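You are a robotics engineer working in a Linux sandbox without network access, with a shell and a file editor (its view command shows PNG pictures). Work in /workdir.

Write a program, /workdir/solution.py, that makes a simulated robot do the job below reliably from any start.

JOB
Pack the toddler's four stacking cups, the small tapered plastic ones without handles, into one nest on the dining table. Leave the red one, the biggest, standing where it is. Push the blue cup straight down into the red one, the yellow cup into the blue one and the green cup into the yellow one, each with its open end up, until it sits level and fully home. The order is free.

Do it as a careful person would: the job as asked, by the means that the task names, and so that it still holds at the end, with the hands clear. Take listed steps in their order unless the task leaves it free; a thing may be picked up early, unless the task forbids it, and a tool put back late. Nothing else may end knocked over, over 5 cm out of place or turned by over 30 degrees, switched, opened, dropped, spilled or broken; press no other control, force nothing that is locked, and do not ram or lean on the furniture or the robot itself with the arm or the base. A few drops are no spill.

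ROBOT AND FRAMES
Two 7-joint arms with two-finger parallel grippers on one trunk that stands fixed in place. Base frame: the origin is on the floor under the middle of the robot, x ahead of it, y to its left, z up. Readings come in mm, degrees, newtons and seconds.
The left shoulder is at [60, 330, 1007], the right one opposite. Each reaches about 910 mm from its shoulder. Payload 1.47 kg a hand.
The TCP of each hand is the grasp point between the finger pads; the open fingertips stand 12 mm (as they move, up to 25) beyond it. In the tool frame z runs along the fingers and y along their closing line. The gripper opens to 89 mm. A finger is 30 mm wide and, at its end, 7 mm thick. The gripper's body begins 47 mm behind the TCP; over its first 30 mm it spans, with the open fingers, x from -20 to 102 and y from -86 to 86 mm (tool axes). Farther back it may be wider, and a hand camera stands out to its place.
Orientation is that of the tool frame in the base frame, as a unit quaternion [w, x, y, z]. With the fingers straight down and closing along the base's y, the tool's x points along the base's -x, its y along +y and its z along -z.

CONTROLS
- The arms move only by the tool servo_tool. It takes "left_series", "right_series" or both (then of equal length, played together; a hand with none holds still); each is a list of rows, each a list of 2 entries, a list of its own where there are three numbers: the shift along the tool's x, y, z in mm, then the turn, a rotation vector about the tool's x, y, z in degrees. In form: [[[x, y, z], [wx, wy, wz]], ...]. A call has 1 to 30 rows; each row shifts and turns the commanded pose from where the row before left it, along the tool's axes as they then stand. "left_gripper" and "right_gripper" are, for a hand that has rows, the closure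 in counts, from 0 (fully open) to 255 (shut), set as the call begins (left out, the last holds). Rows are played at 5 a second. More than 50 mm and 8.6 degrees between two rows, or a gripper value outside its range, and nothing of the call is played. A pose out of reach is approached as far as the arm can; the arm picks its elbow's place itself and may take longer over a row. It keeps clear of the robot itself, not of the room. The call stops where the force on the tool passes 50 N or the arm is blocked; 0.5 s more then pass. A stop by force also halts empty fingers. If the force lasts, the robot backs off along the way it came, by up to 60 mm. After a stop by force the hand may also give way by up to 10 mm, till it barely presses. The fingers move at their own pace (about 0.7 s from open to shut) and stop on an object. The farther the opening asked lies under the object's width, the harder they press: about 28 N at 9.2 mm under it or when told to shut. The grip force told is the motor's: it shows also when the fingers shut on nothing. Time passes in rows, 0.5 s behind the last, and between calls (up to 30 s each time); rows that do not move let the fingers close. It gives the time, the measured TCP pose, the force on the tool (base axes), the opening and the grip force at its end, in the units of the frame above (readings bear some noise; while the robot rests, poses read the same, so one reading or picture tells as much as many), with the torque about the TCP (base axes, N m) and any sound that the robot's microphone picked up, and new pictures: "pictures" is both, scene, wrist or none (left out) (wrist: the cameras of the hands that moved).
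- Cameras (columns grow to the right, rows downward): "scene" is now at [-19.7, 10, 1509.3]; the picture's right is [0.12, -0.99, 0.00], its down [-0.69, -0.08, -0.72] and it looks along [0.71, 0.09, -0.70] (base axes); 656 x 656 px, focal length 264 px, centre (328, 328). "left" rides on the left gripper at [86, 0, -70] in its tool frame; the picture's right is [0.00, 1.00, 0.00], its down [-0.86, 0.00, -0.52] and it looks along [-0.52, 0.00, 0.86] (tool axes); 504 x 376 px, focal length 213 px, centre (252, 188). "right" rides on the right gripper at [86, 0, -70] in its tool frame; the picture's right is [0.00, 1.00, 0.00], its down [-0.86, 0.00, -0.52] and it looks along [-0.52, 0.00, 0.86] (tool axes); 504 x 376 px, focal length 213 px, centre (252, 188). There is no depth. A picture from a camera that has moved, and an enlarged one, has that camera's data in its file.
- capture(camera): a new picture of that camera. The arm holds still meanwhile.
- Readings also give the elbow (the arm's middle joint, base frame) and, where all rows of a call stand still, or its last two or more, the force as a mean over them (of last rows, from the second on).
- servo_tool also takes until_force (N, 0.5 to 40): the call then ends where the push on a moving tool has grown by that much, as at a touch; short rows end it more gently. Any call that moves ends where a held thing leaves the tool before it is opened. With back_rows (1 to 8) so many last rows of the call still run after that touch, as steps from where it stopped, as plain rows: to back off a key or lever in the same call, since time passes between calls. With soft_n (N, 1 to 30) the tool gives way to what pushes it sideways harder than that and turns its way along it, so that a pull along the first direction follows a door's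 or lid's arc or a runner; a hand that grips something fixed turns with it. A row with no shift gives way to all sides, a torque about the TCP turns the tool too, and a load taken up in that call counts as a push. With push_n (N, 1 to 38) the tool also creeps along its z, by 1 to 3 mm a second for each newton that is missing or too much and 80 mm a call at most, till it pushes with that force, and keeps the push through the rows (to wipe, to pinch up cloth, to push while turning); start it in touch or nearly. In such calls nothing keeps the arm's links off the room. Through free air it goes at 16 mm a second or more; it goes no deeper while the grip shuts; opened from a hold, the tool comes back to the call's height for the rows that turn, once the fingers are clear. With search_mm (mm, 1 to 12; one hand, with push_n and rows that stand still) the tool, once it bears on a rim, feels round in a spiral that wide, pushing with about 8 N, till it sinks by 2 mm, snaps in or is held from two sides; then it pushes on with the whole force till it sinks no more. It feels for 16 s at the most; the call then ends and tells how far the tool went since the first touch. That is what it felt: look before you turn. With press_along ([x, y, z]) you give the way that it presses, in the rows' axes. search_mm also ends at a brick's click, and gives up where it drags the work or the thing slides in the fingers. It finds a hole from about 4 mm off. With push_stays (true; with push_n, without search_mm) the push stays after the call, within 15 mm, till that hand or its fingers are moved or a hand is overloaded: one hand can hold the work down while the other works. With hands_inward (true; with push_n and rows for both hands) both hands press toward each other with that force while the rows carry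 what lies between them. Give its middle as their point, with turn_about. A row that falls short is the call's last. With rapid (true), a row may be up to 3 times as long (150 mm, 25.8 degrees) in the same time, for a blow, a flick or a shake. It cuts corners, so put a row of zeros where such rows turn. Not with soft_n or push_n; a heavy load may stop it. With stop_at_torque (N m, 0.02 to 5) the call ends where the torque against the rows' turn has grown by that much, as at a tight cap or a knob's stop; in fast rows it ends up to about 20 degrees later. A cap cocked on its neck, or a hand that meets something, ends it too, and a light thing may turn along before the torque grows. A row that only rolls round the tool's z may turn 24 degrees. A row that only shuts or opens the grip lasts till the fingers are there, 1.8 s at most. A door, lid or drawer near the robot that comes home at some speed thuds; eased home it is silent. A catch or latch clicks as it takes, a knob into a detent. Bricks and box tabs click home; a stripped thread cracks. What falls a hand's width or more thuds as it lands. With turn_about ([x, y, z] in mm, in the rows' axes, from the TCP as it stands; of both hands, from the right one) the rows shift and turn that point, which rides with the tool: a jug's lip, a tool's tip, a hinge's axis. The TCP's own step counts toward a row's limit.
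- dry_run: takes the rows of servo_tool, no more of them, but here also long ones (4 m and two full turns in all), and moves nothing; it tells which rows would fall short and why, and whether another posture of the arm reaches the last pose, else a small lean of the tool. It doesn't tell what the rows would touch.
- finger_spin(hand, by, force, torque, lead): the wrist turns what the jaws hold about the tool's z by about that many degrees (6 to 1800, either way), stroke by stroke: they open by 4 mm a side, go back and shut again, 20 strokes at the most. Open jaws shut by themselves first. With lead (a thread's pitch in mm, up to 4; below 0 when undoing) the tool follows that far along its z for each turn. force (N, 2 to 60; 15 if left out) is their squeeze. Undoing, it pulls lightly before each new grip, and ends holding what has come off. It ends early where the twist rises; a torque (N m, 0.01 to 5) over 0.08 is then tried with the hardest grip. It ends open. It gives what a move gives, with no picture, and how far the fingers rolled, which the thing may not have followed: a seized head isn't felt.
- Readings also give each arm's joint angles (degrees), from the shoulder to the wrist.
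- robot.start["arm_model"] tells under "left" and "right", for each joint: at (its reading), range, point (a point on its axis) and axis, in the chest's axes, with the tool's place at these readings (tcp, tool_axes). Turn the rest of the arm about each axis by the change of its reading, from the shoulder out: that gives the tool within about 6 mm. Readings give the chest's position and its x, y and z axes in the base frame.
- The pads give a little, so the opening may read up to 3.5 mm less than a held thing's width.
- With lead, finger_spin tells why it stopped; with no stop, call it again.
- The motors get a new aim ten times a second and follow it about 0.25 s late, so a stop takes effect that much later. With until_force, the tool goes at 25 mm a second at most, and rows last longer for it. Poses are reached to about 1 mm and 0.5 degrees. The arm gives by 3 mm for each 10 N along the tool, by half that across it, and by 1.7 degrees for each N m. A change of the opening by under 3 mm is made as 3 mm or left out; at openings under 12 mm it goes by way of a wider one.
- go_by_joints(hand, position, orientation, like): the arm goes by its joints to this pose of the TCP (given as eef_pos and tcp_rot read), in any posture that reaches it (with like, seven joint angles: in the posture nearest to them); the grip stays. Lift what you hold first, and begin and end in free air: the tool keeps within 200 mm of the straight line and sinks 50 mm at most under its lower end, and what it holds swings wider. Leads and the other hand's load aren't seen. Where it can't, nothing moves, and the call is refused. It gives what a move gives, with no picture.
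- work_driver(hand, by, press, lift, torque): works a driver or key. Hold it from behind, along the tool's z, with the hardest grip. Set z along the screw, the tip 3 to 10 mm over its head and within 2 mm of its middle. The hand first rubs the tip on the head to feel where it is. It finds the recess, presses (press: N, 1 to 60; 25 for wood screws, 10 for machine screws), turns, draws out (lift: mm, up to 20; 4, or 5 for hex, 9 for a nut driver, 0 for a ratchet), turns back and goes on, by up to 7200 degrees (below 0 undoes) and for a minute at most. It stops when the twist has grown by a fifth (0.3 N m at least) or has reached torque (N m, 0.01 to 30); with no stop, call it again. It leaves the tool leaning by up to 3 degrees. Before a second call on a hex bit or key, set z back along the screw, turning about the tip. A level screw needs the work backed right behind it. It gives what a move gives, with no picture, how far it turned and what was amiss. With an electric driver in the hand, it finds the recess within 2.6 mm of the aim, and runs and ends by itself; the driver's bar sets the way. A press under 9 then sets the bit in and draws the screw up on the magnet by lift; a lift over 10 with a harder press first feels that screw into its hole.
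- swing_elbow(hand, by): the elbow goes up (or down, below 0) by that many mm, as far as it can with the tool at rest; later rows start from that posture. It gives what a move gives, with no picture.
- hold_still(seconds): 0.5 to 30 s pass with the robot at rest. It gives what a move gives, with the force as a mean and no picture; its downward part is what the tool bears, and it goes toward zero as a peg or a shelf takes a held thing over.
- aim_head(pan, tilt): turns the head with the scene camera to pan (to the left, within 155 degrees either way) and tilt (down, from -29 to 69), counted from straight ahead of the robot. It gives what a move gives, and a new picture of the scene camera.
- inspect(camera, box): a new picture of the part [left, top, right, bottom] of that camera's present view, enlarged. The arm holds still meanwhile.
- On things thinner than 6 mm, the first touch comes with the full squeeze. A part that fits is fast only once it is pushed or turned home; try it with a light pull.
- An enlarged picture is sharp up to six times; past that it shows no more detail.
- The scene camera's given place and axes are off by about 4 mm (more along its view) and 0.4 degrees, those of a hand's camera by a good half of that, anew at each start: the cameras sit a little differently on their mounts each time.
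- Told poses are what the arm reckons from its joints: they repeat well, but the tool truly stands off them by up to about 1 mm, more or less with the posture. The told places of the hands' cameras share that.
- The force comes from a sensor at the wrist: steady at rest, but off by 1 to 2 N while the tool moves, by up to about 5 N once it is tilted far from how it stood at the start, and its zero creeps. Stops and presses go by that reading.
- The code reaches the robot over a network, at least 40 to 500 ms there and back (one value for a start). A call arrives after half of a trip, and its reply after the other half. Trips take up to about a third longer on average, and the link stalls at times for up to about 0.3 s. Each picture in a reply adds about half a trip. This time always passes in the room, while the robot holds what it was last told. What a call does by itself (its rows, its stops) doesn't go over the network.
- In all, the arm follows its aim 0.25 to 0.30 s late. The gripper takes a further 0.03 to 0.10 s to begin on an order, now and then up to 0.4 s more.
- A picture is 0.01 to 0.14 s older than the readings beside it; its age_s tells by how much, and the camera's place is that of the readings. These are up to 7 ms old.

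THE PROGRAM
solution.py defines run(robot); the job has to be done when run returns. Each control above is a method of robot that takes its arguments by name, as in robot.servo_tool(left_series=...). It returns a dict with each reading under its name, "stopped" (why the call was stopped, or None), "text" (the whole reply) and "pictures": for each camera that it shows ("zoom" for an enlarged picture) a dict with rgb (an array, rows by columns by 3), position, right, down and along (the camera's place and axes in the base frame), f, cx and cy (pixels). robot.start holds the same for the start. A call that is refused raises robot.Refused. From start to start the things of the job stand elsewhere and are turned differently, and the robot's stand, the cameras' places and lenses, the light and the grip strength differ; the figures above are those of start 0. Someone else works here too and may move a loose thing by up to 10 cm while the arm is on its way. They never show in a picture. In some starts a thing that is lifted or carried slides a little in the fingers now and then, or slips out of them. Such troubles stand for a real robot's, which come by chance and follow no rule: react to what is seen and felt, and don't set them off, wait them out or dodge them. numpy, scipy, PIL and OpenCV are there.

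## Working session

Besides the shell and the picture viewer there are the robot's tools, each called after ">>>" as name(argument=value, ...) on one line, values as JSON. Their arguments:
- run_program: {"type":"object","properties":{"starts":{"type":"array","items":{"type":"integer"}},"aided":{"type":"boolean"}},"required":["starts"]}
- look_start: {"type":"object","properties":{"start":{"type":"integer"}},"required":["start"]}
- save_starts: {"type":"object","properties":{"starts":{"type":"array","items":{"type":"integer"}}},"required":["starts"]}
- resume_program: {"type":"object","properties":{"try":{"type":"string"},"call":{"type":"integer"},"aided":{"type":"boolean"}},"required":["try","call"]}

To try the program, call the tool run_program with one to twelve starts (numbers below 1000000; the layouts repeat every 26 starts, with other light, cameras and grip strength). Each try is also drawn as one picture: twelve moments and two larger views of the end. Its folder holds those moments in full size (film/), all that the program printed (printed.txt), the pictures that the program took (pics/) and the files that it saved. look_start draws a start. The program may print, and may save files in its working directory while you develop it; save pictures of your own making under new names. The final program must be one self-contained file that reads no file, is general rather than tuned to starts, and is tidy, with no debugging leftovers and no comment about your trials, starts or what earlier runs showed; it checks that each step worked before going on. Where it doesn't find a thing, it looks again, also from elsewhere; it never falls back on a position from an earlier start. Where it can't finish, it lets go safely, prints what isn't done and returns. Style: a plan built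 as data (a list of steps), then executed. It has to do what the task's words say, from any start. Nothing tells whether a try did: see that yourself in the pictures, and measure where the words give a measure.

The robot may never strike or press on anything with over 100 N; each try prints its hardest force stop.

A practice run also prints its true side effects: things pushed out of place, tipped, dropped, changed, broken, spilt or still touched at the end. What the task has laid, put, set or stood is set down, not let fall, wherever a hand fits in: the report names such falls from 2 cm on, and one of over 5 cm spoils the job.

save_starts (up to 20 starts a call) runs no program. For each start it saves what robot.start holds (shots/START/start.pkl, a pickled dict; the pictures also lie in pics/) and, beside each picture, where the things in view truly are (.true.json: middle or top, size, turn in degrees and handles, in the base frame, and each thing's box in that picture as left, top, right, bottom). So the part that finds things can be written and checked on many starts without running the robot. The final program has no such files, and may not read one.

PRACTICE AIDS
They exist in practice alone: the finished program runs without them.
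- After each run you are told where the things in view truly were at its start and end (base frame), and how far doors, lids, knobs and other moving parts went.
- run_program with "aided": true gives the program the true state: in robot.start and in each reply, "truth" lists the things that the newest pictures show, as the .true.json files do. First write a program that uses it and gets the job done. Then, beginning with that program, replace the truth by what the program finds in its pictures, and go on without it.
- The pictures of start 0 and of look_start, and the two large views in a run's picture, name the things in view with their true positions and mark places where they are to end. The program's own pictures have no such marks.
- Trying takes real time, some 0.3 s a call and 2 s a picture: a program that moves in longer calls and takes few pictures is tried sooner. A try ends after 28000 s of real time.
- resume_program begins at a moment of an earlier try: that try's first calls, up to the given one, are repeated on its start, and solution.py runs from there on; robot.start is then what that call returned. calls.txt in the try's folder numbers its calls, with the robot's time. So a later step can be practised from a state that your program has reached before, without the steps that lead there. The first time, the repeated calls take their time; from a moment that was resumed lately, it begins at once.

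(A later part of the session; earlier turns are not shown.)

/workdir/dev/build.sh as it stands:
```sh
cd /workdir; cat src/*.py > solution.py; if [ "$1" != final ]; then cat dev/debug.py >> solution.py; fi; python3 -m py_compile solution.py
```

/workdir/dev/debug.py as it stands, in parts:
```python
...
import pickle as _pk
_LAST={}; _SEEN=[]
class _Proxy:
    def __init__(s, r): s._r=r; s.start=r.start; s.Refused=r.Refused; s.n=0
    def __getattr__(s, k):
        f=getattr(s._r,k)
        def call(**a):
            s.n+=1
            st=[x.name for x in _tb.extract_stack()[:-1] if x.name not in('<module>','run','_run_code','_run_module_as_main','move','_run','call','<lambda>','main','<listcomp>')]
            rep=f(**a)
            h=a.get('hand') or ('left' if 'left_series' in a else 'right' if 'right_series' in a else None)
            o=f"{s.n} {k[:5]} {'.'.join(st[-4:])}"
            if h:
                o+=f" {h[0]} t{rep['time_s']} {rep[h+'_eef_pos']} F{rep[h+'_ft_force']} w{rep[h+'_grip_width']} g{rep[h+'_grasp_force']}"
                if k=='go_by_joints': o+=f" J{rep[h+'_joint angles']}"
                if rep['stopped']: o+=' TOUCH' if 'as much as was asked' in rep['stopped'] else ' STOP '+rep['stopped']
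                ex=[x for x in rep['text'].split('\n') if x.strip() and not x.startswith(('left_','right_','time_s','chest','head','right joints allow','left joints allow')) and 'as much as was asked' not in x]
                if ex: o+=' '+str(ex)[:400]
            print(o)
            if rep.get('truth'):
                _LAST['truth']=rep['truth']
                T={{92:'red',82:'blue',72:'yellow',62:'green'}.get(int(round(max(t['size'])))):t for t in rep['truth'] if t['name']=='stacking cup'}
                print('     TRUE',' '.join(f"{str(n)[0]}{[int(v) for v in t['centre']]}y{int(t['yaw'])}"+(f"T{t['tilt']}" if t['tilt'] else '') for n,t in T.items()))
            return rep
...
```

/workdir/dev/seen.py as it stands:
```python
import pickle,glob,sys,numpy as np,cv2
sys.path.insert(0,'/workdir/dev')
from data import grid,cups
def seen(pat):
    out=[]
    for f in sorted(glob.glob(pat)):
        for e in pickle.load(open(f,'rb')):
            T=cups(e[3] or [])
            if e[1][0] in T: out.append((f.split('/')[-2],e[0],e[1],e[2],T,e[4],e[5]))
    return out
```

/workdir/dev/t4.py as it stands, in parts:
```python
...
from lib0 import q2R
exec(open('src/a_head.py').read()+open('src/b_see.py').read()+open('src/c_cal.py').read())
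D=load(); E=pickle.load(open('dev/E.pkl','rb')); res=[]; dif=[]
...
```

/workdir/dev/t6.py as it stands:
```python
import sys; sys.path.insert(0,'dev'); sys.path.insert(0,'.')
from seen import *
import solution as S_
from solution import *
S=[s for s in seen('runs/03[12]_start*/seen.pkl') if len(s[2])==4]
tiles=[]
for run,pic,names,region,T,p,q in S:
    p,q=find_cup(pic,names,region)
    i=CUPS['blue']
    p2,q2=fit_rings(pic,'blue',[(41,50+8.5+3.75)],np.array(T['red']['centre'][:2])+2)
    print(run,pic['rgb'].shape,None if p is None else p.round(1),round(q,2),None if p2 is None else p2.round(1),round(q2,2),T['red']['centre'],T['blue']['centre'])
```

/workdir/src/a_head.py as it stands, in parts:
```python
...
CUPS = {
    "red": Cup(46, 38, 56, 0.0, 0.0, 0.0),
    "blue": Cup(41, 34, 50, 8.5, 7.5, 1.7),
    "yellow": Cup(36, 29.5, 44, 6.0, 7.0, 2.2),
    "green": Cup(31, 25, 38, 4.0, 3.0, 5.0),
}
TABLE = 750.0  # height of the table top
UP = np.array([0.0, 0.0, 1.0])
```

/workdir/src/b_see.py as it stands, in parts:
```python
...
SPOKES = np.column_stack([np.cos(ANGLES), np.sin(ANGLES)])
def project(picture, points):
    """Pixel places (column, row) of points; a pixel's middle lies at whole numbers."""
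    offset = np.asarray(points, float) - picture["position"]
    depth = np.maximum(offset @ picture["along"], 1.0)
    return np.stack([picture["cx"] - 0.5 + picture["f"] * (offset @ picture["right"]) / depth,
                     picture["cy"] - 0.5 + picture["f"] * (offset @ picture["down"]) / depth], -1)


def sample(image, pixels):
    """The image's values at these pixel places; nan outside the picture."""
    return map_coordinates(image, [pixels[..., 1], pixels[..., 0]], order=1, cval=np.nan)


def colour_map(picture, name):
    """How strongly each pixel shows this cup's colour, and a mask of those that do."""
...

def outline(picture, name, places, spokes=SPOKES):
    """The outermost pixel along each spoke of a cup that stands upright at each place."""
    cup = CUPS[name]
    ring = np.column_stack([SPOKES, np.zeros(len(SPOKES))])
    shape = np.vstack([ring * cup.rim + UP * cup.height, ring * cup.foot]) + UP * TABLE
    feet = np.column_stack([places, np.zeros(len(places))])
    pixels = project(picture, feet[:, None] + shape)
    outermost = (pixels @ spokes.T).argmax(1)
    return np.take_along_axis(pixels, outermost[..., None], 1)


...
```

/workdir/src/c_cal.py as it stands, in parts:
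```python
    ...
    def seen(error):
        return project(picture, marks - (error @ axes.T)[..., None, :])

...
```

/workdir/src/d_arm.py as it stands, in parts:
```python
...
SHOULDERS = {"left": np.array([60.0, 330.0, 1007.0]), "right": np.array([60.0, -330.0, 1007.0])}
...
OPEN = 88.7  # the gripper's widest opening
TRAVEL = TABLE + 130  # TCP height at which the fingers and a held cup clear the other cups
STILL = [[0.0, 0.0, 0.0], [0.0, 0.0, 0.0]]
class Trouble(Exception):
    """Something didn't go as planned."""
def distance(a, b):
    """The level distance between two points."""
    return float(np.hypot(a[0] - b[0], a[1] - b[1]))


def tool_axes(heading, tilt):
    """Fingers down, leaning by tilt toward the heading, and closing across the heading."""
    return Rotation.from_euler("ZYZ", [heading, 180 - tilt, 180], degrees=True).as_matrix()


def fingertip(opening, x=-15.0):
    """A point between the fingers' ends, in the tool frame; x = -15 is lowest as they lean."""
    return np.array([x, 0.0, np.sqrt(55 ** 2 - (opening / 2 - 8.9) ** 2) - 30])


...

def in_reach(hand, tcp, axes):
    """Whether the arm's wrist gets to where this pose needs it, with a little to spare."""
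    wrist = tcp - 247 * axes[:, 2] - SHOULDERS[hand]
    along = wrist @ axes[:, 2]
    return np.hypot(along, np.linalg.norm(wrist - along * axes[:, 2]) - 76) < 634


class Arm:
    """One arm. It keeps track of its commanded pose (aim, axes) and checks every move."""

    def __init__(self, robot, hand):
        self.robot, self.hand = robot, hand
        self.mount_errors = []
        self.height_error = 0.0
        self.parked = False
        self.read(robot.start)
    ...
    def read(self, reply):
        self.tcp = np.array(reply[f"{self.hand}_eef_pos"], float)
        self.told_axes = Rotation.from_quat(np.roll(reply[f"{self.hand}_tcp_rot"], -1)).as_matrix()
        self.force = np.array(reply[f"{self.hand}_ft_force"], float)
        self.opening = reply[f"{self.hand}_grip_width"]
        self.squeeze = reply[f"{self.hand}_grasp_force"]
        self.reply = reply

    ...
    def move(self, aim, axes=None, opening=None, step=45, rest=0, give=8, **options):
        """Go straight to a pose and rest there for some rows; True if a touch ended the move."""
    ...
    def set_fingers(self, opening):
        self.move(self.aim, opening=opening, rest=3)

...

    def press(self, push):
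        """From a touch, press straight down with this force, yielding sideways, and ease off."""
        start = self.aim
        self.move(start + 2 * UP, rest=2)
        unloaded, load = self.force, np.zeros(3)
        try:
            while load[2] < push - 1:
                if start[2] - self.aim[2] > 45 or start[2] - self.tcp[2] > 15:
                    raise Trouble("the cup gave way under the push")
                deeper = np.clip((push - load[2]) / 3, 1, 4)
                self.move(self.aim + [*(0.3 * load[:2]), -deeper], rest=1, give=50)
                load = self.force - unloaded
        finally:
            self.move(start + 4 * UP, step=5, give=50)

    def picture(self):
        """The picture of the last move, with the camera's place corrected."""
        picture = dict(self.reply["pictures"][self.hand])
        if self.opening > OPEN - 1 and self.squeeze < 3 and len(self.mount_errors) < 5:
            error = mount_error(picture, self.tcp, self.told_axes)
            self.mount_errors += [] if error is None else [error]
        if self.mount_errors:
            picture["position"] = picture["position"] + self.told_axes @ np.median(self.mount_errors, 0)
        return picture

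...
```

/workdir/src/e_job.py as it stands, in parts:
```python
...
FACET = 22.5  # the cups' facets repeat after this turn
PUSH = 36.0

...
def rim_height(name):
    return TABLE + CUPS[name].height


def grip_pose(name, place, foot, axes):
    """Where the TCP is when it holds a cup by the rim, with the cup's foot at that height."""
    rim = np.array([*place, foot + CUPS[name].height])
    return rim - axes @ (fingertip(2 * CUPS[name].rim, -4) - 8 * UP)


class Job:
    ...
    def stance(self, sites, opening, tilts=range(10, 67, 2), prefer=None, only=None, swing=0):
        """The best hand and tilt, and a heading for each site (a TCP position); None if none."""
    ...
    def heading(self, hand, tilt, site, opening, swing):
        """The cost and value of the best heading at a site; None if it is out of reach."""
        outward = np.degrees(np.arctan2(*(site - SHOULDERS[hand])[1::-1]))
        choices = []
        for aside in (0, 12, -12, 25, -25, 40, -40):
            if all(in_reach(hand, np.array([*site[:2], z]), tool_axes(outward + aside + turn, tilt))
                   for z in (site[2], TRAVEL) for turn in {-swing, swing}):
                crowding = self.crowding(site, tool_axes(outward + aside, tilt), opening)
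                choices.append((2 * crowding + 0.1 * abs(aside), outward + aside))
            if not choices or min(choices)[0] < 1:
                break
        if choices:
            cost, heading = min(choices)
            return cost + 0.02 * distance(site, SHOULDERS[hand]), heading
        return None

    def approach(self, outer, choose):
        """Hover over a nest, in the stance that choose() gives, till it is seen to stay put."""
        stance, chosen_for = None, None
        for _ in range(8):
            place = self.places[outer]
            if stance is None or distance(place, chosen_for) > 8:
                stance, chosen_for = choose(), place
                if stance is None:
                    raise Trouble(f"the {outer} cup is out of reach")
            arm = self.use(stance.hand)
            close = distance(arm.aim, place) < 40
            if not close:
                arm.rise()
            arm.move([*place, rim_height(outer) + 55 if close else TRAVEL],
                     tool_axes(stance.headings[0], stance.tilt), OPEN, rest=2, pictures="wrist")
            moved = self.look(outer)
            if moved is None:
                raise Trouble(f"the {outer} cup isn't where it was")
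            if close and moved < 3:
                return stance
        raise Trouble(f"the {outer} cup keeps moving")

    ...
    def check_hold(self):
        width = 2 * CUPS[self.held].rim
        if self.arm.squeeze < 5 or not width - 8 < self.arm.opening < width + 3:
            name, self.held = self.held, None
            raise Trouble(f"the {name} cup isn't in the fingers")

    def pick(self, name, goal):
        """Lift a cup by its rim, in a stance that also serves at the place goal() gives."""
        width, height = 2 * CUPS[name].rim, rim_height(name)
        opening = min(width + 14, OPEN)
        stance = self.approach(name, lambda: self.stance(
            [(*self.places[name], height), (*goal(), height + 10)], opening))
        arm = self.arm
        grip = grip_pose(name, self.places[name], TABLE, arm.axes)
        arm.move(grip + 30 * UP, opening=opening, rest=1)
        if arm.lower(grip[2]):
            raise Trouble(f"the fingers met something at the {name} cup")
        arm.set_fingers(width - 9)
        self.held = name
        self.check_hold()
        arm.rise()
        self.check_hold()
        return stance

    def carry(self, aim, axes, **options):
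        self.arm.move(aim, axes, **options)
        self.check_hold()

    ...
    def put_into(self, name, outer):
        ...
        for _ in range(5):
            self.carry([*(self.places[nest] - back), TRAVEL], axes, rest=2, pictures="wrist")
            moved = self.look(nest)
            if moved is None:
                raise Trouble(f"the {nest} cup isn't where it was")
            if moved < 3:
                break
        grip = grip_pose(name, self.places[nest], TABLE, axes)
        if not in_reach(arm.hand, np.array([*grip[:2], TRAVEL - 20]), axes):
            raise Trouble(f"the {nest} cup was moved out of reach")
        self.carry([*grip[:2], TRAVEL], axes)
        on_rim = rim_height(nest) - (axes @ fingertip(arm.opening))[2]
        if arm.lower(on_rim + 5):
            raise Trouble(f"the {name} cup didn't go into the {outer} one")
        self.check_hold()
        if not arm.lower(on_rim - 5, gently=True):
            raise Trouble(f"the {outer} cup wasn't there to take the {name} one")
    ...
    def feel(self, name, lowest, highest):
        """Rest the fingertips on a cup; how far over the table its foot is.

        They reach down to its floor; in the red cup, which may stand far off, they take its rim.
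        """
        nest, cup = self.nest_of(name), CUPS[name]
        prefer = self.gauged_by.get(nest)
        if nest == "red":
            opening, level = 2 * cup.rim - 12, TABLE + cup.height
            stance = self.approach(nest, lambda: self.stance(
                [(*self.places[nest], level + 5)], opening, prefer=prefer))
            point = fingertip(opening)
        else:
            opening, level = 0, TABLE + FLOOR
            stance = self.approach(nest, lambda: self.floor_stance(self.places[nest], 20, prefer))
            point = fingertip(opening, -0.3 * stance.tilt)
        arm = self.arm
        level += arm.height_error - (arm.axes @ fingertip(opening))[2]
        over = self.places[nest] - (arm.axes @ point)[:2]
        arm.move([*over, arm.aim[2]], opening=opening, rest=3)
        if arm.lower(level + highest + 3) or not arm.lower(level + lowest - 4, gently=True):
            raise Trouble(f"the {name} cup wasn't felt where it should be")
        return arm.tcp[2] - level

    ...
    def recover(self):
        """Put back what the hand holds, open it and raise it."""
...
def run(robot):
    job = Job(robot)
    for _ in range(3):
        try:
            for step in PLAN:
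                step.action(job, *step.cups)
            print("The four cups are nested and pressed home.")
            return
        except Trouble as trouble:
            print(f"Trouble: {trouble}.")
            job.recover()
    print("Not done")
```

```bash
cd /workdir && python3 - <<'EOF'
s=open('src/b_see.py').read()
new='''def outline(picture, rings, places, spokes=SPOKES):
    """The outermost pixel along each spoke of level rings (radius, height) over each place."""
    circle = np.column_stack([SPOKES, np.zeros(len(SPOKES))])
    shape = np.vstack([circle * radius + UP * (TABLE + height) for radius, height in rings])
    feet = np.column_stack([places, np.zeros(len(places))])
    pixels = project(picture, feet[:, None] + shape)
    outermost = (pixels @ spokes.T).argmax(1)
    return np.take_along_axis(pixels, outermost[..., None], 1)


def rough_place(picture, rings, mask, region):
    """The place in the region (two corners) where the rings' outline fits the mask best."""
    radius, height = rings[0]
    places = np.mgrid[region[0][0]:region[1][0]:4.0, region[0][1]:region[1][1]:4.0].reshape(2, -1).T
    middles = np.column_stack([places, np.full(len(places), TABLE + 0.7 * height)])
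    scale = picture["f"] / np.maximum((middles - picture["position"]) @ picture["along"], 1.0)
    gaps = cv2.distanceTransform((mask == 0).astype(np.uint8), cv2.DIST_L2, 3)
    likely = sample(gaps, project(picture, middles)) < radius * scale
    if not likely.any():
        return None
    places, margin, spokes = places[likely], 3.5 * scale[likely, None, None], SPOKES[::2]
    edges = outline(picture, rings, places, spokes)
    contrast = sample(mask, edges - margin * spokes) - sample(mask, edges + margin * spokes)
    return places[np.nan_to_num(contrast).sum(1).argmax()]


def edge_offsets(image, pixels, normals, reach):
    """How far along each normal the image falls most steeply, and how steeply."""
    steps = np.arange(-reach - 1, reach + 1.01, 0.5)
    profiles = sample(image, pixels[:, None] + steps[:, None] * normals[:, None])
    fall = np.nan_to_num(profiles[:, :-2] - profiles[:, 2:])
    peak = fall[:, 1:-1].argmax(1) + 1
    before, top, after = (fall[np.arange(len(fall)), peak + k] for k in (-1, 0, 1))
    shift = np.clip(0.5 * (after - before) / np.maximum(2 * top - before - after, 1e-6), -1, 1)
    return steps[peak + 1] + 0.5 * shift, top


def fit_rings(picture, name, rings, place):
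    """The exact place of rings of this colour, and the share of their outline that is seen."""
    strength, mask = colour_map(picture, name)
    scale = picture["f"] / np.linalg.norm([*place, TABLE + rings[0][1]] - picture["position"])
    swell = 0.0
    for reach in (5 * scale + 1, 3 * scale + 1, 3):
        pixels = outline(picture, rings, place[None])[0]
        pixels += SPOKES * edge_offsets(strength, pixels, SPOKES, reach)[0][:, None]
        inside = np.maximum(sample(mask, pixels - 1.5 * SPOKES), sample(mask, pixels - 3 * SPOKES))
        good = (inside > 0.5) & (sample(mask, pixels + 3 * SPOKES) < 0.5)

        def misfit(guess):
            gap = ((outline(picture, rings, guess[None, :2])[0] - pixels) * SPOKES).sum(1)
            return np.append((gap + guess[2] * scale)[good], guess[2])

        if good.sum() < 10:
            return None, 0.0
        fit = least_squares(misfit, [*place, swell], loss="cauchy", f_scale=0.5, diff_step=1e-4)
        place, swell = fit.x[:2], fit.x[2]
    borne_out = np.abs(fit.fun[:-1]) < max(1.0, scale)
    return place, borne_out.sum() / len(SPOKES) * (abs(swell) < max(2.5, 1 / scale))


def find_cup(picture, names, region):
    """Where the upright cup names[0], which holds the other names, stands in the region.

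    Gives its place and the share of its outline that the picture bears out. Where the
    second cup's rim hides that outline, this rim serves instead.
    """
    outer = CUPS[names[0]]
    shapes = [[(outer.rim, outer.height), (outer.foot, 0)]]
    if len(names) > 1:
        inner = CUPS[names[1]]
        shapes.append([(inner.rim, inner.height + inner.seat + inner.ride / 2)])
    whole = np.max([colour_map(picture, name)[1] for name in names], 0)
    whole = cv2.morphologyEx(whole, cv2.MORPH_CLOSE, np.ones((5, 5)))
    place = rough_place(picture, shapes[0], whole, region)
    best = None, 0.0
    for name, rings in zip(names, shapes):
        if place is not None and best[1] < 0.5:
            best = max(best, fit_rings(picture, name, rings, place), key=lambda fit: fit[1])
    return best


'''
open('src/b_see.py','w').write(s[:s.index('def outline(')]+new)
EOF
head -5 src/c_cal.py; sh dev/build.sh final; python3 dev/t6.py
```

```text
# Straight edges of the open finger on the tool's +y side, as its camera sees them against
# what lies beyond; they run round the finger's tip, in the tool's axes.
FINGER_EDGES = [((15, 51.3, -4), (15, 51.3, 7)), ((14.1, 50.6, 11), (14.1, 48, 11)),
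032_start0 (376, 504, 3) [783.5 -85.9] 0.56 [783.4 -86. ] 0.9 [784.0, -85.0, 778.0] [784.0, -86.0, 788.0]
032_start0 (376, 504, 3) [783.8 -86.1] 0.58 [784.1 -85.9] 0.85 [784.0, -85.0, 778.0] [784.0, -85.0, 788.0]
032_start0 (376, 504, 3) [784.1 -86.8] 0.85 [785.9 -86.3] 0.81 [785.0, -86.0, 778.0] [785.0, -86.0, 783.0]
032_start0 (656, 656, 3) [790.3 -89.8] 0.75 [782.1 -89.1] 0.69 [786.0, -90.0, 778.0] [786.0, -90.0, 783.0]
032_start0 (376, 504, 3) [785.7 -91.4] 0.88 [787.6 -90.9] 0.88 [786.0, -90.0, 778.0] [786.0, -90.0, 783.0]
032_start0 (376, 504, 3) [786.1 -90.9] 0.85 [787.9 -90.3] 0.85 [786.0, -90.0, 778.0] [786.0, -90.0, 783.0]
032_start0 (656, 656, 3) [791.2 -87.5] 0.69 [782.9 -86.5] 0.73 [787.0, -88.0, 778.0] [787.0, -88.0, 783.0]
032_start0 (376, 504, 3) [786.4 -88.7] 0.88 [788.3 -88.3] 0.92 [787.0, -88.0, 778.0] [787.0, -88.0, 783.0]
032_start0 (376, 504, 3) [786.7 -88.7] 0.92 [788.6 -88.2] 0.85 [787.0, -88.0, 778.0] [787.0, -88.0, 783.0]
032_start1 (376, 504, 3) [782.6  71.5] 0.94 [782.6  71.5] 0.94 [784.0, 71.0, 778.0] [784.0, 71.0, 791.0]
032_start1 (656, 656, 3) [793.7  69. ] 0.46 [784.8  68.4] 0.56 [784.0, 71.0, 778.0] [784.0, 71.0, 791.0]
032_start1 (376, 504, 3) [783.   71.4] 0.85 [783.   71.4] 0.85 [784.0, 71.0, 778.0] [784.0, 71.0, 791.0]
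032_start1 (656, 656, 3) [793.9  69.2] 0.48 [785.3  68.5] 0.56 [784.0, 71.0, 778.0] [784.0, 71.0, 791.0]
032_start1 (376, 504, 3) [783.   71.5] 0.85 [783.   71.5] 0.85 [784.0, 71.0, 778.0] [784.0, 71.0, 791.0]
```

```bash
cd /workdir && grep -n "press" runs/032_start0/printed.txt | cut -c1-150 | head -34; grep -n "press" runs/032_start1/printed.txt | cut -c1-150 | head -14
```

```text
96:40 servo push_home.press r t98.0 [622.3, -88.7, 786.4] F[0.1, -0.2, -0.5] w0.0 g22.8
98:41 servo push_home.press r t99.3 [623.0, -88.1, 784.6] F[-0.7, -0.4, 3.4] w0.0 g22.6
100:42 servo push_home.press r t100.7 [623.4, -87.8, 784.5] F[-1.8, -1.5, 8.8] w0.0 g21.8
102:43 servo push_home.press r t102.1 [623.7, -87.9, 784.4] F[-3.5, -2.0, 14.4] w0.0 g21.9
104:44 servo push_home.press r t103.5 [623.9, -87.7, 784.4] F[-4.5, -3.1, 20.2] w0.0 g22.5
106:45 servo push_home.press r t104.8 [624.0, -87.6, 784.3] F[-3.2, -2.4, 24.7] w0.0 g22.5
108:46 servo push_home.press r t106.2 [624.1, -87.6, 784.3] F[-3.2, -2.0, 28.5] w0.0 g21.6
110:47 servo push_home.press r t107.6 [624.2, -87.5, 784.3] F[-3.0, -1.4, 32.2] w0.0 g21.9
112:48 servo push_home.press r t109.0 [624.3, -87.4, 784.3] F[-1.6, -1.2, 33.0] w0.0 g21.9
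114:49 servo push_home.press r t110.3 [624.2, -87.4, 784.3] F[-0.4, -1.1, 33.8] w0.0 g22.4
116:50 servo push_home.press r t111.7 [624.3, -87.3, 784.3] F[-1.0, -1.4, 35.3] w0.0 g22.1
118:51 servo push_home.press r t114.2 [622.6, -88.8, 788.5] F[0.5, 0.3, -0.6] w0.0 g22.4
131:pressed yellow 6.7
188:81 servo push_home.press r t179.2 [621.4, -87.6, 791.1] F[0.2, 0.1, -0.6] w0.0 g23.0
190:82 servo push_home.press r t180.6 [622.1, -87.1, 788.9] F[-0.9, -0.3, 2.6] w0.0 g22.4
192:83 servo push_home.press r t182.1 [622.5, -86.8, 788.8] F[-2.0, -1.4, 8.2] w0.0 g21.8
194:84 servo push_home.press r t183.4 [622.6, -86.8, 788.7] F[-3.6, -1.9, 13.9] w0.0 g21.7
196:85 servo push_home.press r t184.8 [622.6, -86.7, 788.6] F[-2.6, -2.3, 18.9] w0.0 g22.0
198:86 servo push_home.press r t186.2 [622.7, -86.7, 788.5] F[-3.4, -2.3, 24.4] w0.0 g21.7
200:87 servo push_home.press r t187.6 [622.8, -86.6, 788.4] F[-3.4, -1.9, 28.2] w0.0 g22.2
202:88 servo push_home.press r t188.9 [622.9, -86.5, 788.4] F[-3.5, -2.6, 32.3] w0.0 g21.8
204:89 servo push_home.press r t190.4 [622.9, -86.5, 788.4] F[-2.1, -1.3, 32.8] w0.0 g21.7
206:90 servo push_home.press r t191.7 [622.9, -86.5, 788.4] F[-0.9, -1.1, 33.5] w0.0 g22.1
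208:91 servo push_home.press r t193.1 [622.9, -86.5, 788.4] F[-1.3, -0.3, 34.8] w0.0 g22.2
210:92 servo push_home.press r t195.5 [621.2, -87.8, 792.8] F[0.3, 0.4, -0.8] w0.0 g22.3
223:pressed green 4.3
313:137 servo push_home.press r t284.3 [792.9, -84.2, 831.6] F[-0.1, -0.1, -1.3] w70.0 g0.0
315:138 servo push_home.press r t285.6 [793.3, -83.9, 829.5] F[-0.7, 0.0, 1.4] w70.0 g0.5
317:139 servo push_home.press r t287.0 [793.9, -84.0, 828.6] F[-1.5, -0.4, 5.0] w70.4 g1.2
319:140 servo push_home.press r t289.0 [794.5, -83.0, 828.5] F[1.9, 0.7, 6.7] w71.2 g1.1
321:141 servo push_home.press r t290.9 [795.2, -83.7, 829.0] F[-1.3, -0.6, 12.0] w68.3 g4.7
323:142 servo push_home.press r t292.3 [795.5, -83.6, 828.7] F[-2.1, -0.4, 15.0] w68.9 g6.6
325:143 servo push_home.press r t294.7 [796.9, -83.5, 826.0] F[1.9, 1.4, 16.1] w74.8 g9.2
327:144 servo push_home.press r t296.9 [797.6, -83.0, 822.5] F[-0.3, -1.3, 18.5] w81.9 g15.7
159:58 servo push_home.press r t112.5 [702.1, -38.2, 787.3] F[0.1, -0.1, 0.5] w0.0 g22.4
161:59 servo push_home.press r t113.5 [702.3, -38.2, 785.3] F[-0.3, 0.0, 3.4] w0.0 g22.1
163:60 servo push_home.press r t114.5 [703.2, -37.8, 785.3] F[-1.3, -0.7, 7.8] w0.0 g22.2
165:61 servo push_home.press r t115.5 [703.1, -37.8, 785.3] F[-2.0, -0.8, 12.1] w0.0 g22.0
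167:62 servo push_home.press r t116.5 [703.2, -37.8, 785.3] F[-2.0, -1.2, 16.6] w0.0 g22.0
169:63 servo push_home.press r t117.5 [703.3, -37.8, 785.2] F[-4.9, -2.7, 21.8] w0.0 g22.0
171:64 servo push_home.press r t118.5 [703.3, -37.8, 785.3] F[-2.7, -1.4, 25.2] w0.0 g21.8
173:65 servo push_home.press r t119.5 [703.3, -37.7, 785.3] F[-3.3, -2.1, 29.8] w0.0 g21.6
175:66 servo push_home.press r t120.5 [703.3, -37.7, 785.3] F[-2.8, -2.2, 31.7] w0.0 g21.9
177:67 servo push_home.press r t121.5 [703.3, -37.7, 785.3] F[-1.2, -0.6, 31.9] w0.0 g22.3
179:68 servo push_home.press r t122.5 [703.3, -37.7, 785.3] F[-2.4, -1.5, 34.6] w0.0 g21.5
181:69 servo push_home.press r t123.6 [703.3, -37.7, 785.3] F[-0.2, 0.2, 34.7] w0.0 g22.3
183:70 servo push_home.press r t124.6 [703.3, -37.7, 785.3] F[-0.8, -0.2, 36.1] w0.0 g21.9
185:71 servo push_home.press r t126.8 [701.6, -38.9, 789.1] F[0.1, -0.1, -0.1] w0.0 g23.3
```

```bash
cd /workdir && python3 - <<'EOF'
s=open('src/d_arm.py').read()
a=s.index('def in_reach('); b=s.index('class Arm:')
s=s[:a]+'''def stretch(hand, tcp, axes):
    """How far from the shoulder this pose needs the wrist."""
    wrist = tcp - 247 * axes[:, 2] - SHOULDERS[hand]
    along = wrist @ axes[:, 2]
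    return np.hypot(along, np.linalg.norm(wrist - along * axes[:, 2]) - 76)


def inward(hand, point):
    """The level direction from a point to the shoulder."""
    return (SHOULDERS[hand] - point) * [1, 1, 0] / distance(SHOULDERS[hand], point)


'''+s[b:]
a=s.index('    def press('); b=s.index('    def picture(')
s=s[:a]+'''    def press(self, push):
        """From a touch, press straight down with this force and ease off again.

        The arm bends outward under the load, so its aim goes a little inward.
        """
        start = self.aim
        self.move(start + 2 * UP, rest=2)
        way = 0.28 * inward(self.hand, start) - UP
        try:
            if not self.move(start + 35 * way, step=1.3, give=60, until_force=push):
                raise Trouble("the push didn't reach its force")
        finally:
            self.move(start + 4 * UP, step=5, give=60)

'''+s[b:]
s=s.replace('''TRAVEL = TABLE + 130 ''','''REACH = 646.0  # the farthest that a wrist gets from its shoulder
TRAVEL = TABLE + 130 ''')
open('src/d_arm.py','w').write(s)

s=open('src/e_job.py').read()
s=s.replace('''    return rim - axes @ (fingertip(2 * CUPS[name].rim, -4) - 8 * UP)''','''    return rim - axes @ (fingertip(2 * CUPS[name].rim, -4.5) - 11.5 * UP)''')
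s=s.replace('''            if all(in_reach(hand, np.array([*site[:2], z]), tool_axes(outward + aside + turn, tilt))
                   for z in (site[2], TRAVEL) for turn in {-swing, swing}):
                crowding = self.crowding(site, tool_axes(outward + aside, tilt), opening)
                choices.append((2 * crowding + 0.1 * abs(aside), outward + aside))
            if not choices or min(choices)[0] < 1:
                break''','''            need = max(stretch(hand, np.array([*site[:2], z]), tool_axes(outward + aside + turn, tilt))
                       for z in (site[2], TRAVEL) for turn in {-swing, swing})
            if need < REACH + 15:
                crowding = self.crowding(site, tool_axes(outward + aside, tilt), opening)
                strain = max(0.0, need - REACH + 14)
                choices.append((2 * crowding + 5 * strain + 0.1 * abs(aside), outward + aside))
            if not choices or crowding == 0:
                break''')
s=s.replace('''            arm.move([*place, rim_height(outer) + 55 if close else TRAVEL],
                     tool_axes(stance.headings[0], stance.tilt), OPEN, rest=2, pictures="wrist")
''','''            axes = tool_axes(stance.headings[0], stance.tilt)
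            hover = np.array([*place, rim_height(outer) + 55 if close else TRAVEL])
            hover += inward(arm.hand, hover) * max(0.0, stretch(arm.hand, hover, axes) - REACH + 4)
            arm.move(hover, axes, OPEN, rest=2, pictures="wrist")
''')
s=s.replace("distance(place, chosen_for) > 8","distance(place, chosen_for) > 4")
s=s.replace("        arm.set_fingers(width - 9)\n        self.held","        arm.set_fingers(width - 15)\n        self.held")
s=s.replace("        self.arm.move(aim, axes, **options)\n        self.check_hold()","        self.arm.move(aim, axes, step=25, **options)\n        self.check_hold()")
s=s.replace("if not in_reach(arm.hand, np.array([*grip[:2], TRAVEL - 20]), axes):","if stretch(arm.hand, grip, axes) > REACH:")
s=s.replace("opening, level = 2 * cup.rim - 12,","opening, level = 2 * cup.rim - 16,")
s=s.replace("PUSH = 36.0","PUSH = 33.0")
s=s.replace('''            job.recover()
''','''            try:
                job.recover()
            except Trouble as trouble:
                print(f"Trouble: {trouble}.")
''')
open('src/e_job.py','w').write(s)

s=open('dev/debug.py').read()
s=s.replace("_LAST={}; _SEEN=[]","""_LAST={}; _SEEN=[]
_LOG=open('log.txt','w'); _print=print
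def print(*a):
    _print(*a,file=_LOG,flush=True)
    if str(a[0]).startswith(('Trouble','Not','The ','END')): _print(*a)""")
s=s.replace("f\"{str(n)[0]}{[int(v) for v in t['centre']]}","f\"{str(n)[0]}{[round(v) for v in t['centre']]}")
open('dev/debug.py','w').write(s)
EOF
sh dev/build.sh; grep -n "in_reach" solution.py
```

```text
(no output)
```

>>> run_program(starts=[0,1,2,3], aided=true)

```text
start 0: the program ran to its end; ended at 320 s after 133 calls; force stops 0; side effects: none; picture: runs/034_start0/film.png
truly, at the start (base frame, mm): stacking cup middle [603.0, -15.0, 775.0], turned -28.0 degrees; stacking cup middle [784.0, -85.0, 778.0], turned -2.0 degrees; stacking cup middle [886.0, 173.0, 772.0], turned 150.0 degrees; stacking cup middle [734.0, 30.0, 769.0], turned -2.0 degrees
truly, at the end (base frame, mm): stacking cup middle [771.0, -61.0, 784.0], turned -54.0 degrees; stacking cup middle [771.0, -61.0, 778.0], turned -19.0 degrees; stacking cup middle [771.0, -61.0, 786.0], turned 91.0 degrees; stacking cup middle [771.0, -61.0, 788.0], turned -34.0 degrees; mug middle [962.0, -204.0, 798.0], turned -50.0 degrees; salt shaker middle [1100.0, 50.0, 794.0], turned -90.0 degrees; empty seltzer can middle [1100.0, -250.0, 811.0], turned -90.0 degrees; pepper mill middle [1200.0, 20.0, 840.0], turned -90.0 degrees
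truly, parts that move: lunch box lid turns from 0 (shut) to 130 (open) degrees: -0 at the start, -0 to -0 on the way, -0 at the end
Trouble: the right arm didn't arrive: stopped in row 9 (right hand): the held thing left the tool; the commanded pose is now the measured one.
Trouble: the push didn't reach its force.
Trouble: the right arm didn't arrive: stopped in row 7 (right hand): the held thing left the tool; the commanded pose is now the measured one.
Not done
END

start 1: the program ran to its end; ended at 197 s after 105 calls; force stops 0; side effects: none; picture: runs/034_start1/film.png
truly, at the start (base frame, mm): stacking cup middle [703.0, -46.0, 775.0], turned 7.0 degrees; stacking cup middle [783.0, 71.0, 778.0], turned -10.0 degrees; stacking cup middle [635.0, 255.0, 772.0], turned -102.0 degrees; stacking cup middle [601.0, -36.0, 769.0], turned 112.0 degrees
truly, at the end (base frame, mm): stacking cup middle [783.0, 71.0, 783.0], turned 24.0 degrees; stacking cup middle [783.0, 71.0, 778.0], turned -11.0 degrees; stacking cup middle [783.0, 71.0, 785.0], turned -121.0 degrees; stacking cup middle [783.0, 71.0, 787.0], turned 114.0 degrees
truly, parts that move: lunch box lid turns from 0 (shut) to 130 (open) degrees: -0 at the start, -0 to -0 on the way, -0 at the end
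The four cups are nested and pressed home.
END

start 2: the program ran to its end; ended at 334 s after 164 calls; force stops 0; side effects: none; picture: runs/034_start2/film.png
truly, at the start (base frame, mm): stacking cup middle [652.0, -106.0, 775.0], turned 171.0 degrees; stacking cup middle [820.0, -30.0, 778.0], turned -87.0 degrees; stacking cup middle [874.0, 214.0, 772.0], turned 144.0 degrees; stacking cup middle [620.0, 100.0, 769.0], turned 158.0 degrees
truly, at the end (base frame, mm): stacking cup middle [810.0, -17.0, 783.0], turned 169.0 degrees; stacking cup middle [810.0, -17.0, 778.0], turned -91.0 degrees; stacking cup middle [810.0, -17.0, 785.0], turned 115.0 degrees; stacking cup middle [810.0, -17.0, 787.0], turned 149.0 degrees; mug middle [962.0, -204.0, 798.0], turned -50.0 degrees; salt shaker middle [1100.0, 50.0, 794.0], turned -90.0 degrees; empty seltzer can middle [1100.0, -250.0, 811.0], turned -90.0 degrees; pepper mill middle [1200.0, 20.0, 840.0], turned -90.0 degrees; lunch box lid middle [1130.0, 248.0, 804.0], turned to -0.0 degrees (shut 0.0, open 130.0); lunch box middle [1130.0, 250.0, 775.0], turned 0.0 degrees
truly, parts that move: lunch box lid turns from 0 (shut) to 130 (open) degrees: -0 at the start, -0 to -0 on the way, -0 at the end
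Trouble: the push didn't reach its force.
Trouble: the push didn't reach its force.
Trouble: the push didn't reach its force.
Not done
END

start 3: the program ran to its end; ended at 268 s after 153 calls; force stops 0; side effects: none; picture: runs/034_start3/film.png
truly, at the start (base frame, mm): stacking cup middle [894.0, 67.0, 775.0], turned 37.0 degrees; stacking cup middle [613.0, 217.0, 778.0], turned -14.0 degrees; stacking cup middle [924.0, 193.0, 772.0], turned -75.0 degrees; stacking cup middle [755.0, 167.0, 769.0], turned 157.0 degrees
truly, at the end (base frame, mm): stacking cup middle [617.0, 228.0, 783.0], turned 46.0 degrees; stacking cup middle [617.0, 228.0, 778.0], turned -9.0 degrees; stacking cup middle [617.0, 228.0, 786.0], turned -79.0 degrees; stacking cup middle [617.0, 228.0, 787.0], turned 156.0 degrees
truly, parts that move: lunch box lid turns from 0 (shut) to 130 (open) degrees: -0 at the start, -0 to -0 on the way, -0 at the end
Trouble: the left arm didn't arrive: stopped in row 2 (left hand): the held thing left the tool; the commanded pose is now the measured one.
The four cups are nested and pressed home.
END
```

```bash
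cd /workdir && for s in 0 2 3 1; do echo == $s; grep -A1 -n "press\b\|\.press \|STOP\|Trouble" runs/034_start$s/log.txt | grep -v "^--" | cut -c1-170 | tail -n 28; done
```

```text
== 0
177:72 servo push_home.press r t178.1 [638.6, -89.9, 789.2] F[0.2, 0.1, -0.6] w0.0 g20.3 TOUCH
178-     TRUE b[640, -88, 775]y-29 r[784, -85, 778]y-2 y[640, -88, 778]y116 g[640, -88, 780]y-9
179:73 servo push_home.press r t179.4 [637.3, -90.1, 795.5] F[0.2, 0.1, -0.7] w0.0 g20.7
180-     TRUE b[640, -88, 775]y-29 r[784, -85, 778]y-2 y[640, -88, 778]y116 g[640, -88, 780]y-9
255:104 servo push_home.press r t241.7 [791.7, -82.2, 833.2] F[0.0, -0.2, -1.3] w66.0 g0.1
256-     TRUE b[784, -84, 784]y-38 r[784, -84, 778]y-3 y[784, -84, 787]y107 g[784, -84, 788]y-18
257:105 servo push_home.press r t249.2 [788.3, -83.5, 828.8] F[-4.2, -1.3, 30.7] w68.9 g14.3
258-     TRUE b[781, -85, 783]y-38 r[781, -85, 778]y-3 y[782, -85, 786]y107 g[781, -85, 787]y-18
259:106 servo push_home.press r t252.0 [790.1, -82.9, 834.2] F[-0.2, -0.3, -1.2] w66.5 g0.1 STOP stopped in row 9 (right hand): the held thing left the tool; the commande
260-     TRUE b[782, -85, 784]y-38 r[782, -85, 778]y-3 y[782, -85, 786]y107 g[782, -85, 788]y-18
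261:Trouble: the right arm didn't arrive: stopped in row 9 (right hand): the held thing left the tool; the commanded pose is now the measured one.
262-107 servo recover.rise r t253.3 [789.6, -82.2, 879.9] F[0.2, 0.0, -1.0] w66.0 g0.0
286:117 servo push_home.press r t274.7 [790.6, -82.8, 833.0] F[0.0, -0.1, -1.2] w66.0 g0.0
287-     TRUE b[782, -85, 784]y-38 r[782, -85, 778]y-3 y[782, -85, 786]y107 g[782, -85, 788]y-18
288:118 servo push_home.press r t282.3 [781.6, -86.5, 800.9] F[1.6, 0.2, 3.4] w70.0 g1.0
289-     TRUE b[769, -63, 783]y-53 r[769, -63, 778]y-18 y[769, -63, 786]y92 g[769, -63, 788]y-33
290:119 servo push_home.press r t285.1 [789.0, -83.2, 834.2] F[-0.2, 0.0, -1.8] w66.0 g0.0
291-     TRUE b[774, -61, 784]y-53 r[774, -61, 778]y-18 y[774, -61, 786]y92 g[774, -61, 788]y-33
292:Trouble: the push didn't reach its force.
293-120 servo recover.rise r t286.6 [788.4, -83.1, 879.8] F[0.2, 0.3, -1.4] w66.0 g0.1
317:130 servo push_home.press r t308.2 [782.6, -58.5, 833.2] F[-0.2, -0.3, -1.2] w66.0 g0.1
318-     TRUE b[775, -61, 784]y-53 r[775, -61, 778]y-18 y[775, -61, 786]y92 g[775, -61, 788]y-33
319:131 servo push_home.press r t315.8 [780.1, -59.6, 828.4] F[-0.3, -0.5, 29.3] w68.3 g13.3
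320-     TRUE b[773, -61, 783]y-53 r[773, -61, 778]y-18 y[773, -61, 786]y92 g[773, -61, 787]y-33
321:132 servo push_home.press r t318.7 [779.1, -59.2, 829.5] F[-0.3, -0.6, 0.5] w66.8 g0.0 STOP stopped in row 7 (right hand): the held thing left the tool; the commanded
322-     TRUE b[772, -62, 784]y-54 r[772, -62, 778]y-19 y[772, -62, 786]y91 g[772, -62, 788]y-34
323:Trouble: the right arm didn't arrive: stopped in row 7 (right hand): the held thing left the tool; the commanded pose is now the measured one.
324-133 servo recover.rise r t320.1 [778.5, -58.9, 879.6] F[0.1, 0.1, -1.4] w66.0 g0.0
== 2
236:103 servo push_home.press r t204.0 [653.2, -108.0, 787.8] F[0.1, -0.1, 2.6] w0.0 g23.3 TOUCH
237-     TRUE b[655, -107, 775]y171 r[820, -30, 778]y-87 y[655, -107, 778]y116 g[655, -107, 779]y151
238:104 servo push_home.press r t205.0 [653.0, -108.2, 790.5] F[0.5, 0.5, -0.4] w0.0 g22.9
239-     TRUE b[655, -107, 775]y171 r[820, -30, 778]y-87 y[655, -107, 778]y116 g[655, -107, 780]y151
309:135 servo push_home.press r t262.1 [821.5, -30.1, 832.0] F[0.3, 0.4, -0.1] w66.4 g0.0
310-     TRUE b[820, -31, 783]y173 r[820, -31, 778]y-87 y[820, -31, 787]y118 g[820, -31, 788]y153
311:136 servo push_home.press r t268.8 [821.3, -34.0, 826.3] F[2.3, -0.4, 25.4] w70.4 g9.0
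312-     TRUE b[818, -30, 782]y173 r[818, -30, 778]y-87 y[818, -30, 785]y118 g[818, -30, 787]y153
313:137 servo push_home.press r t271.3 [821.4, -30.2, 833.5] F[0.4, 0.3, -0.2] w66.4 g0.1
314-     TRUE b[818, -30, 783]y173 r[818, -30, 778]y-87 y[818, -30, 786]y118 g[818, -30, 787]y153
315:Trouble: the push didn't reach its force.
316-138 servo recover.rise r t272.4 [821.1, -30.6, 879.6] F[0.6, 0.4, -0.3] w66.4 g0.0
340:148 servo push_home.press r t291.0 [820.0, -30.1, 831.7] F[0.4, 0.4, -0.3] w65.9 g0.0
341-     TRUE b[818, -30, 783]y173 r[818, -30, 778]y-87 y[818, -30, 786]y119 g[818, -30, 787]y154
342:149 servo push_home.press r t298.6 [820.1, -34.0, 824.8] F[5.5, -0.4, 23.6] w70.8 g8.3
343-     TRUE b[816, -30, 782]y172 r[816, -30, 778]y-88 y[816, -30, 785]y117 g[816, -30, 787]y152
344:150 servo push_home.press r t301.6 [819.8, -30.1, 833.1] F[0.3, 0.6, -0.6] w66.4 g0.0
345-     TRUE b[815, -22, 783]y172 r[815, -22, 778]y-88 y[815, -22, 785]y117 g[815, -22, 787]y152
346:Trouble: the push didn't reach its force.
347-151 servo recover.rise r t302.8 [820.0, -30.2, 879.7] F[1.0, 0.5, -0.5] w66.4 g0.1
371:161 servo push_home.press r t321.8 [817.2, -22.9, 831.7] F[0.4, 0.7, -0.4] w65.9 g0.0
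372-     TRUE b[815, -22, 783]y172 r[815, -22, 778]y-88 y[815, -22, 786]y117 g[815, -22, 787]y152
373:162 servo push_home.press r t329.8 [815.8, -26.2, 821.4] F[4.5, -0.1, 20.9] w80.4 g11.2
374-     TRUE b[810, -22, 782]y170 r[810, -22, 778]y-90 y[810, -22, 785]y115 g[810, -22, 787]y150
375:163 servo push_home.press r t332.4 [817.0, -22.6, 833.2] F[0.5, 0.4, -0.3] w66.4 g0.0
376-     TRUE b[810, -17, 783]y169 r[810, -17, 778]y-91 y[810, -17, 785]y115 g[810, -17, 787]y149
377:Trouble: the push didn't reach its force.
378-164 servo recover.rise r t333.4 [816.9, -22.2, 880.7] F[0.3, 0.6, -0.5] w66.4 g0.1
== 3
91:39 servo push_home.press l t76.3 [610.4, -1.5, 787.5] F[-0.1, 0.1, 0.0] w0.0 g16.6
92-     TRUE b[611, -1, 775]y25 r[613, 217, 778]y-14 y[611, -1, 778]y-100 g[755, 167, 769]y157
93:40 servo push_home.press l t81.6 [610.8, -0.8, 785.5] F[0.2, 0.3, 0.7] w0.0 g16.9 TOUCH
94-     TRUE b[611, -1, 775]y25 r[613, 217, 778]y-14 y[611, -1, 778]y-100 g[755, 167, 769]y157
95:41 servo push_home.press l t82.4 [609.4, -2.1, 788.6] F[-0.2, 0.2, -0.1] w0.0 g16.9
96-     TRUE b[611, -1, 775]y25 r[613, 217, 778]y-14 y[611, -1, 778]y-100 g[755, 167, 769]y157
151:65 servo push_home.press l t125.0 [610.9, -1.6, 791.7] F[0.0, 0.1, 0.0] w0.0 g19.8
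152-     TRUE b[611, -1, 775]y25 r[613, 217, 778]y-14 y[611, -1, 778]y-100 g[611, -1, 780]y135
153:66 servo push_home.press l t130.3 [610.3, -0.4, 789.7] F[-0.2, 0.5, 1.6] w0.0 g19.9 TOUCH
154-     TRUE b[611, -1, 775]y25 r[613, 217, 778]y-14 y[611, -1, 778]y-100 g[611, -1, 779]y135
155:67 servo push_home.press l t131.1 [610.1, -2.0, 793.3] F[-0.2, 0.0, 0.0] w0.0 g19.8
156-     TRUE b[611, -1, 775]y25 r[613, 217, 778]y-14 y[611, -1, 778]y-100 g[611, -1, 780]y135
290:126 servo push_home.press l t224.6 [624.7, 215.1, 832.3] F[0.0, -0.1, 0.0] w66.8 g0.1
291-     TRUE b[614, 217, 783]y45 r[614, 217, 778]y-10 y[614, 217, 786]y-80 g[614, 217, 788]y155
292:127 servo push_home.press l t230.1 [625.1, 214.3, 829.0] F[-0.6, 0.2, 3.3] w69.5 g0.8 TOUCH
293-     TRUE b[615, 218, 783]y45 r[615, 218, 778]y-10 y[615, 218, 786]y-80 g[615, 218, 787]y155
294:128 servo push_home.press l t231.0 [623.7, 216.0, 832.7] F[-0.2, -0.1, 0.0] w66.4 g0.1 STOP stopped in row 2 (left hand): the held thing left the tool; the commanded 
295-     TRUE b[615, 217, 783]y45 r[615, 217, 778]y-10 y[615, 217, 786]y-80 g[615, 217, 787]y155
296:Trouble: the left arm didn't arrive: stopped in row 2 (left hand): the held thing left the tool; the commanded pose is now the measured one.
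297-129 servo recover.rise l t232.1 [622.7, 216.1, 879.9] F[0.0, 0.0, -0.1] w66.4 g0.1
321:139 servo push_home.press l t247.9 [625.6, 213.3, 831.9] F[-0.2, 0.1, 0.1] w65.9 g0.1
322-     TRUE b[615, 217, 783]y45 r[615, 217, 778]y-10 y[615, 217, 786]y-80 g[615, 217, 787]y155
323:140 servo push_home.press l t253.0 [625.7, 212.7, 828.4] F[0.2, -1.0, 0.5] w66.8 g1.0 TOUCH
324-     TRUE b[617, 223, 783]y45 r[617, 223, 778]y-10 y[617, 223, 786]y-80 g[617, 223, 787]y155
325:141 servo push_home.press l t254.1 [624.3, 215.1, 832.6] F[-0.2, 0.2, -0.1] w66.8 g0.1
326-     TRUE b[617, 228, 783]y46 r[617, 228, 778]y-9 y[617, 228, 786]y-79 g[617, 228, 787]y156
== 1
78:31 servo push_home.press r t58.8 [745.0, -135.0, 788.5] F[0.1, 0.2, 0.2] w0.0 g22.9
79-     TRUE b[746, -135, 775]y8 r[783, 71, 778]y-10 y[746, -135, 778]y-137 g[601, -36, 769]y112
80:32 servo push_home.press r t64.9 [744.5, -135.4, 785.9] F[-0.7, -0.3, 2.4] w0.0 g22.4 TOUCH
81-     TRUE b[747, -135, 775]y8 r[783, 71, 778]y-10 y[747, -135, 778]y-137 g[601, -36, 769]y112
82:33 servo push_home.press r t65.7 [744.7, -135.1, 788.7] F[0.3, -0.1, 0.1] w0.0 g22.3
83-     TRUE b[747, -135, 775]y8 r[783, 71, 778]y-10 y[747, -135, 778]y-137 g[601, -36, 769]y112
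137:57 servo push_home.press r t107.5 [746.1, -136.3, 792.0] F[-0.1, -0.1, 0.0] w0.0 g22.2
138-     TRUE b[747, -135, 775]y8 r[783, 71, 778]y-10 y[747, -135, 778]y-137 g[747, -135, 780]y98
139:58 servo push_home.press r t113.8 [745.1, -135.8, 790.1] F[-0.1, -0.2, 2.7] w0.0 g22.3 TOUCH
140-     TRUE b[747, -135, 775]y8 r[783, 71, 778]y-10 y[747, -135, 778]y-137 g[747, -135, 779]y98
141:59 servo push_home.press r t114.6 [745.1, -137.1, 792.5] F[0.4, -0.4, 0.2] w0.0 g21.5
142-     TRUE b[747, -135, 775]y8 r[783, 71, 778]y-10 y[747, -135, 778]y-137 g[747, -135, 780]y98
216:92 servo push_home.press l t172.9 [790.7, 67.9, 833.4] F[-0.1, -0.1, -0.2] w66.0 g0.1
217-     TRUE b[784, 71, 783]y24 r[784, 71, 778]y-11 y[784, 71, 786]y-121 g[784, 71, 788]y114
218:93 servo push_home.press l t179.8 [788.3, 68.8, 831.1] F[-1.2, 0.1, 2.9] w61.9 g5.2 TOUCH
219-     TRUE b[782, 72, 783]y24 r[782, 72, 778]y-11 y[782, 72, 785]y-121 g[782, 72, 787]y114
220:94 servo push_home.press l t180.8 [790.7, 67.9, 832.4] F[0.2, 0.0, -0.3] w66.8 g0.1
221-     TRUE b[783, 71, 783]y24 r[783, 71, 778]y-11 y[783, 71, 785]y-121 g[783, 71, 787]y114
```

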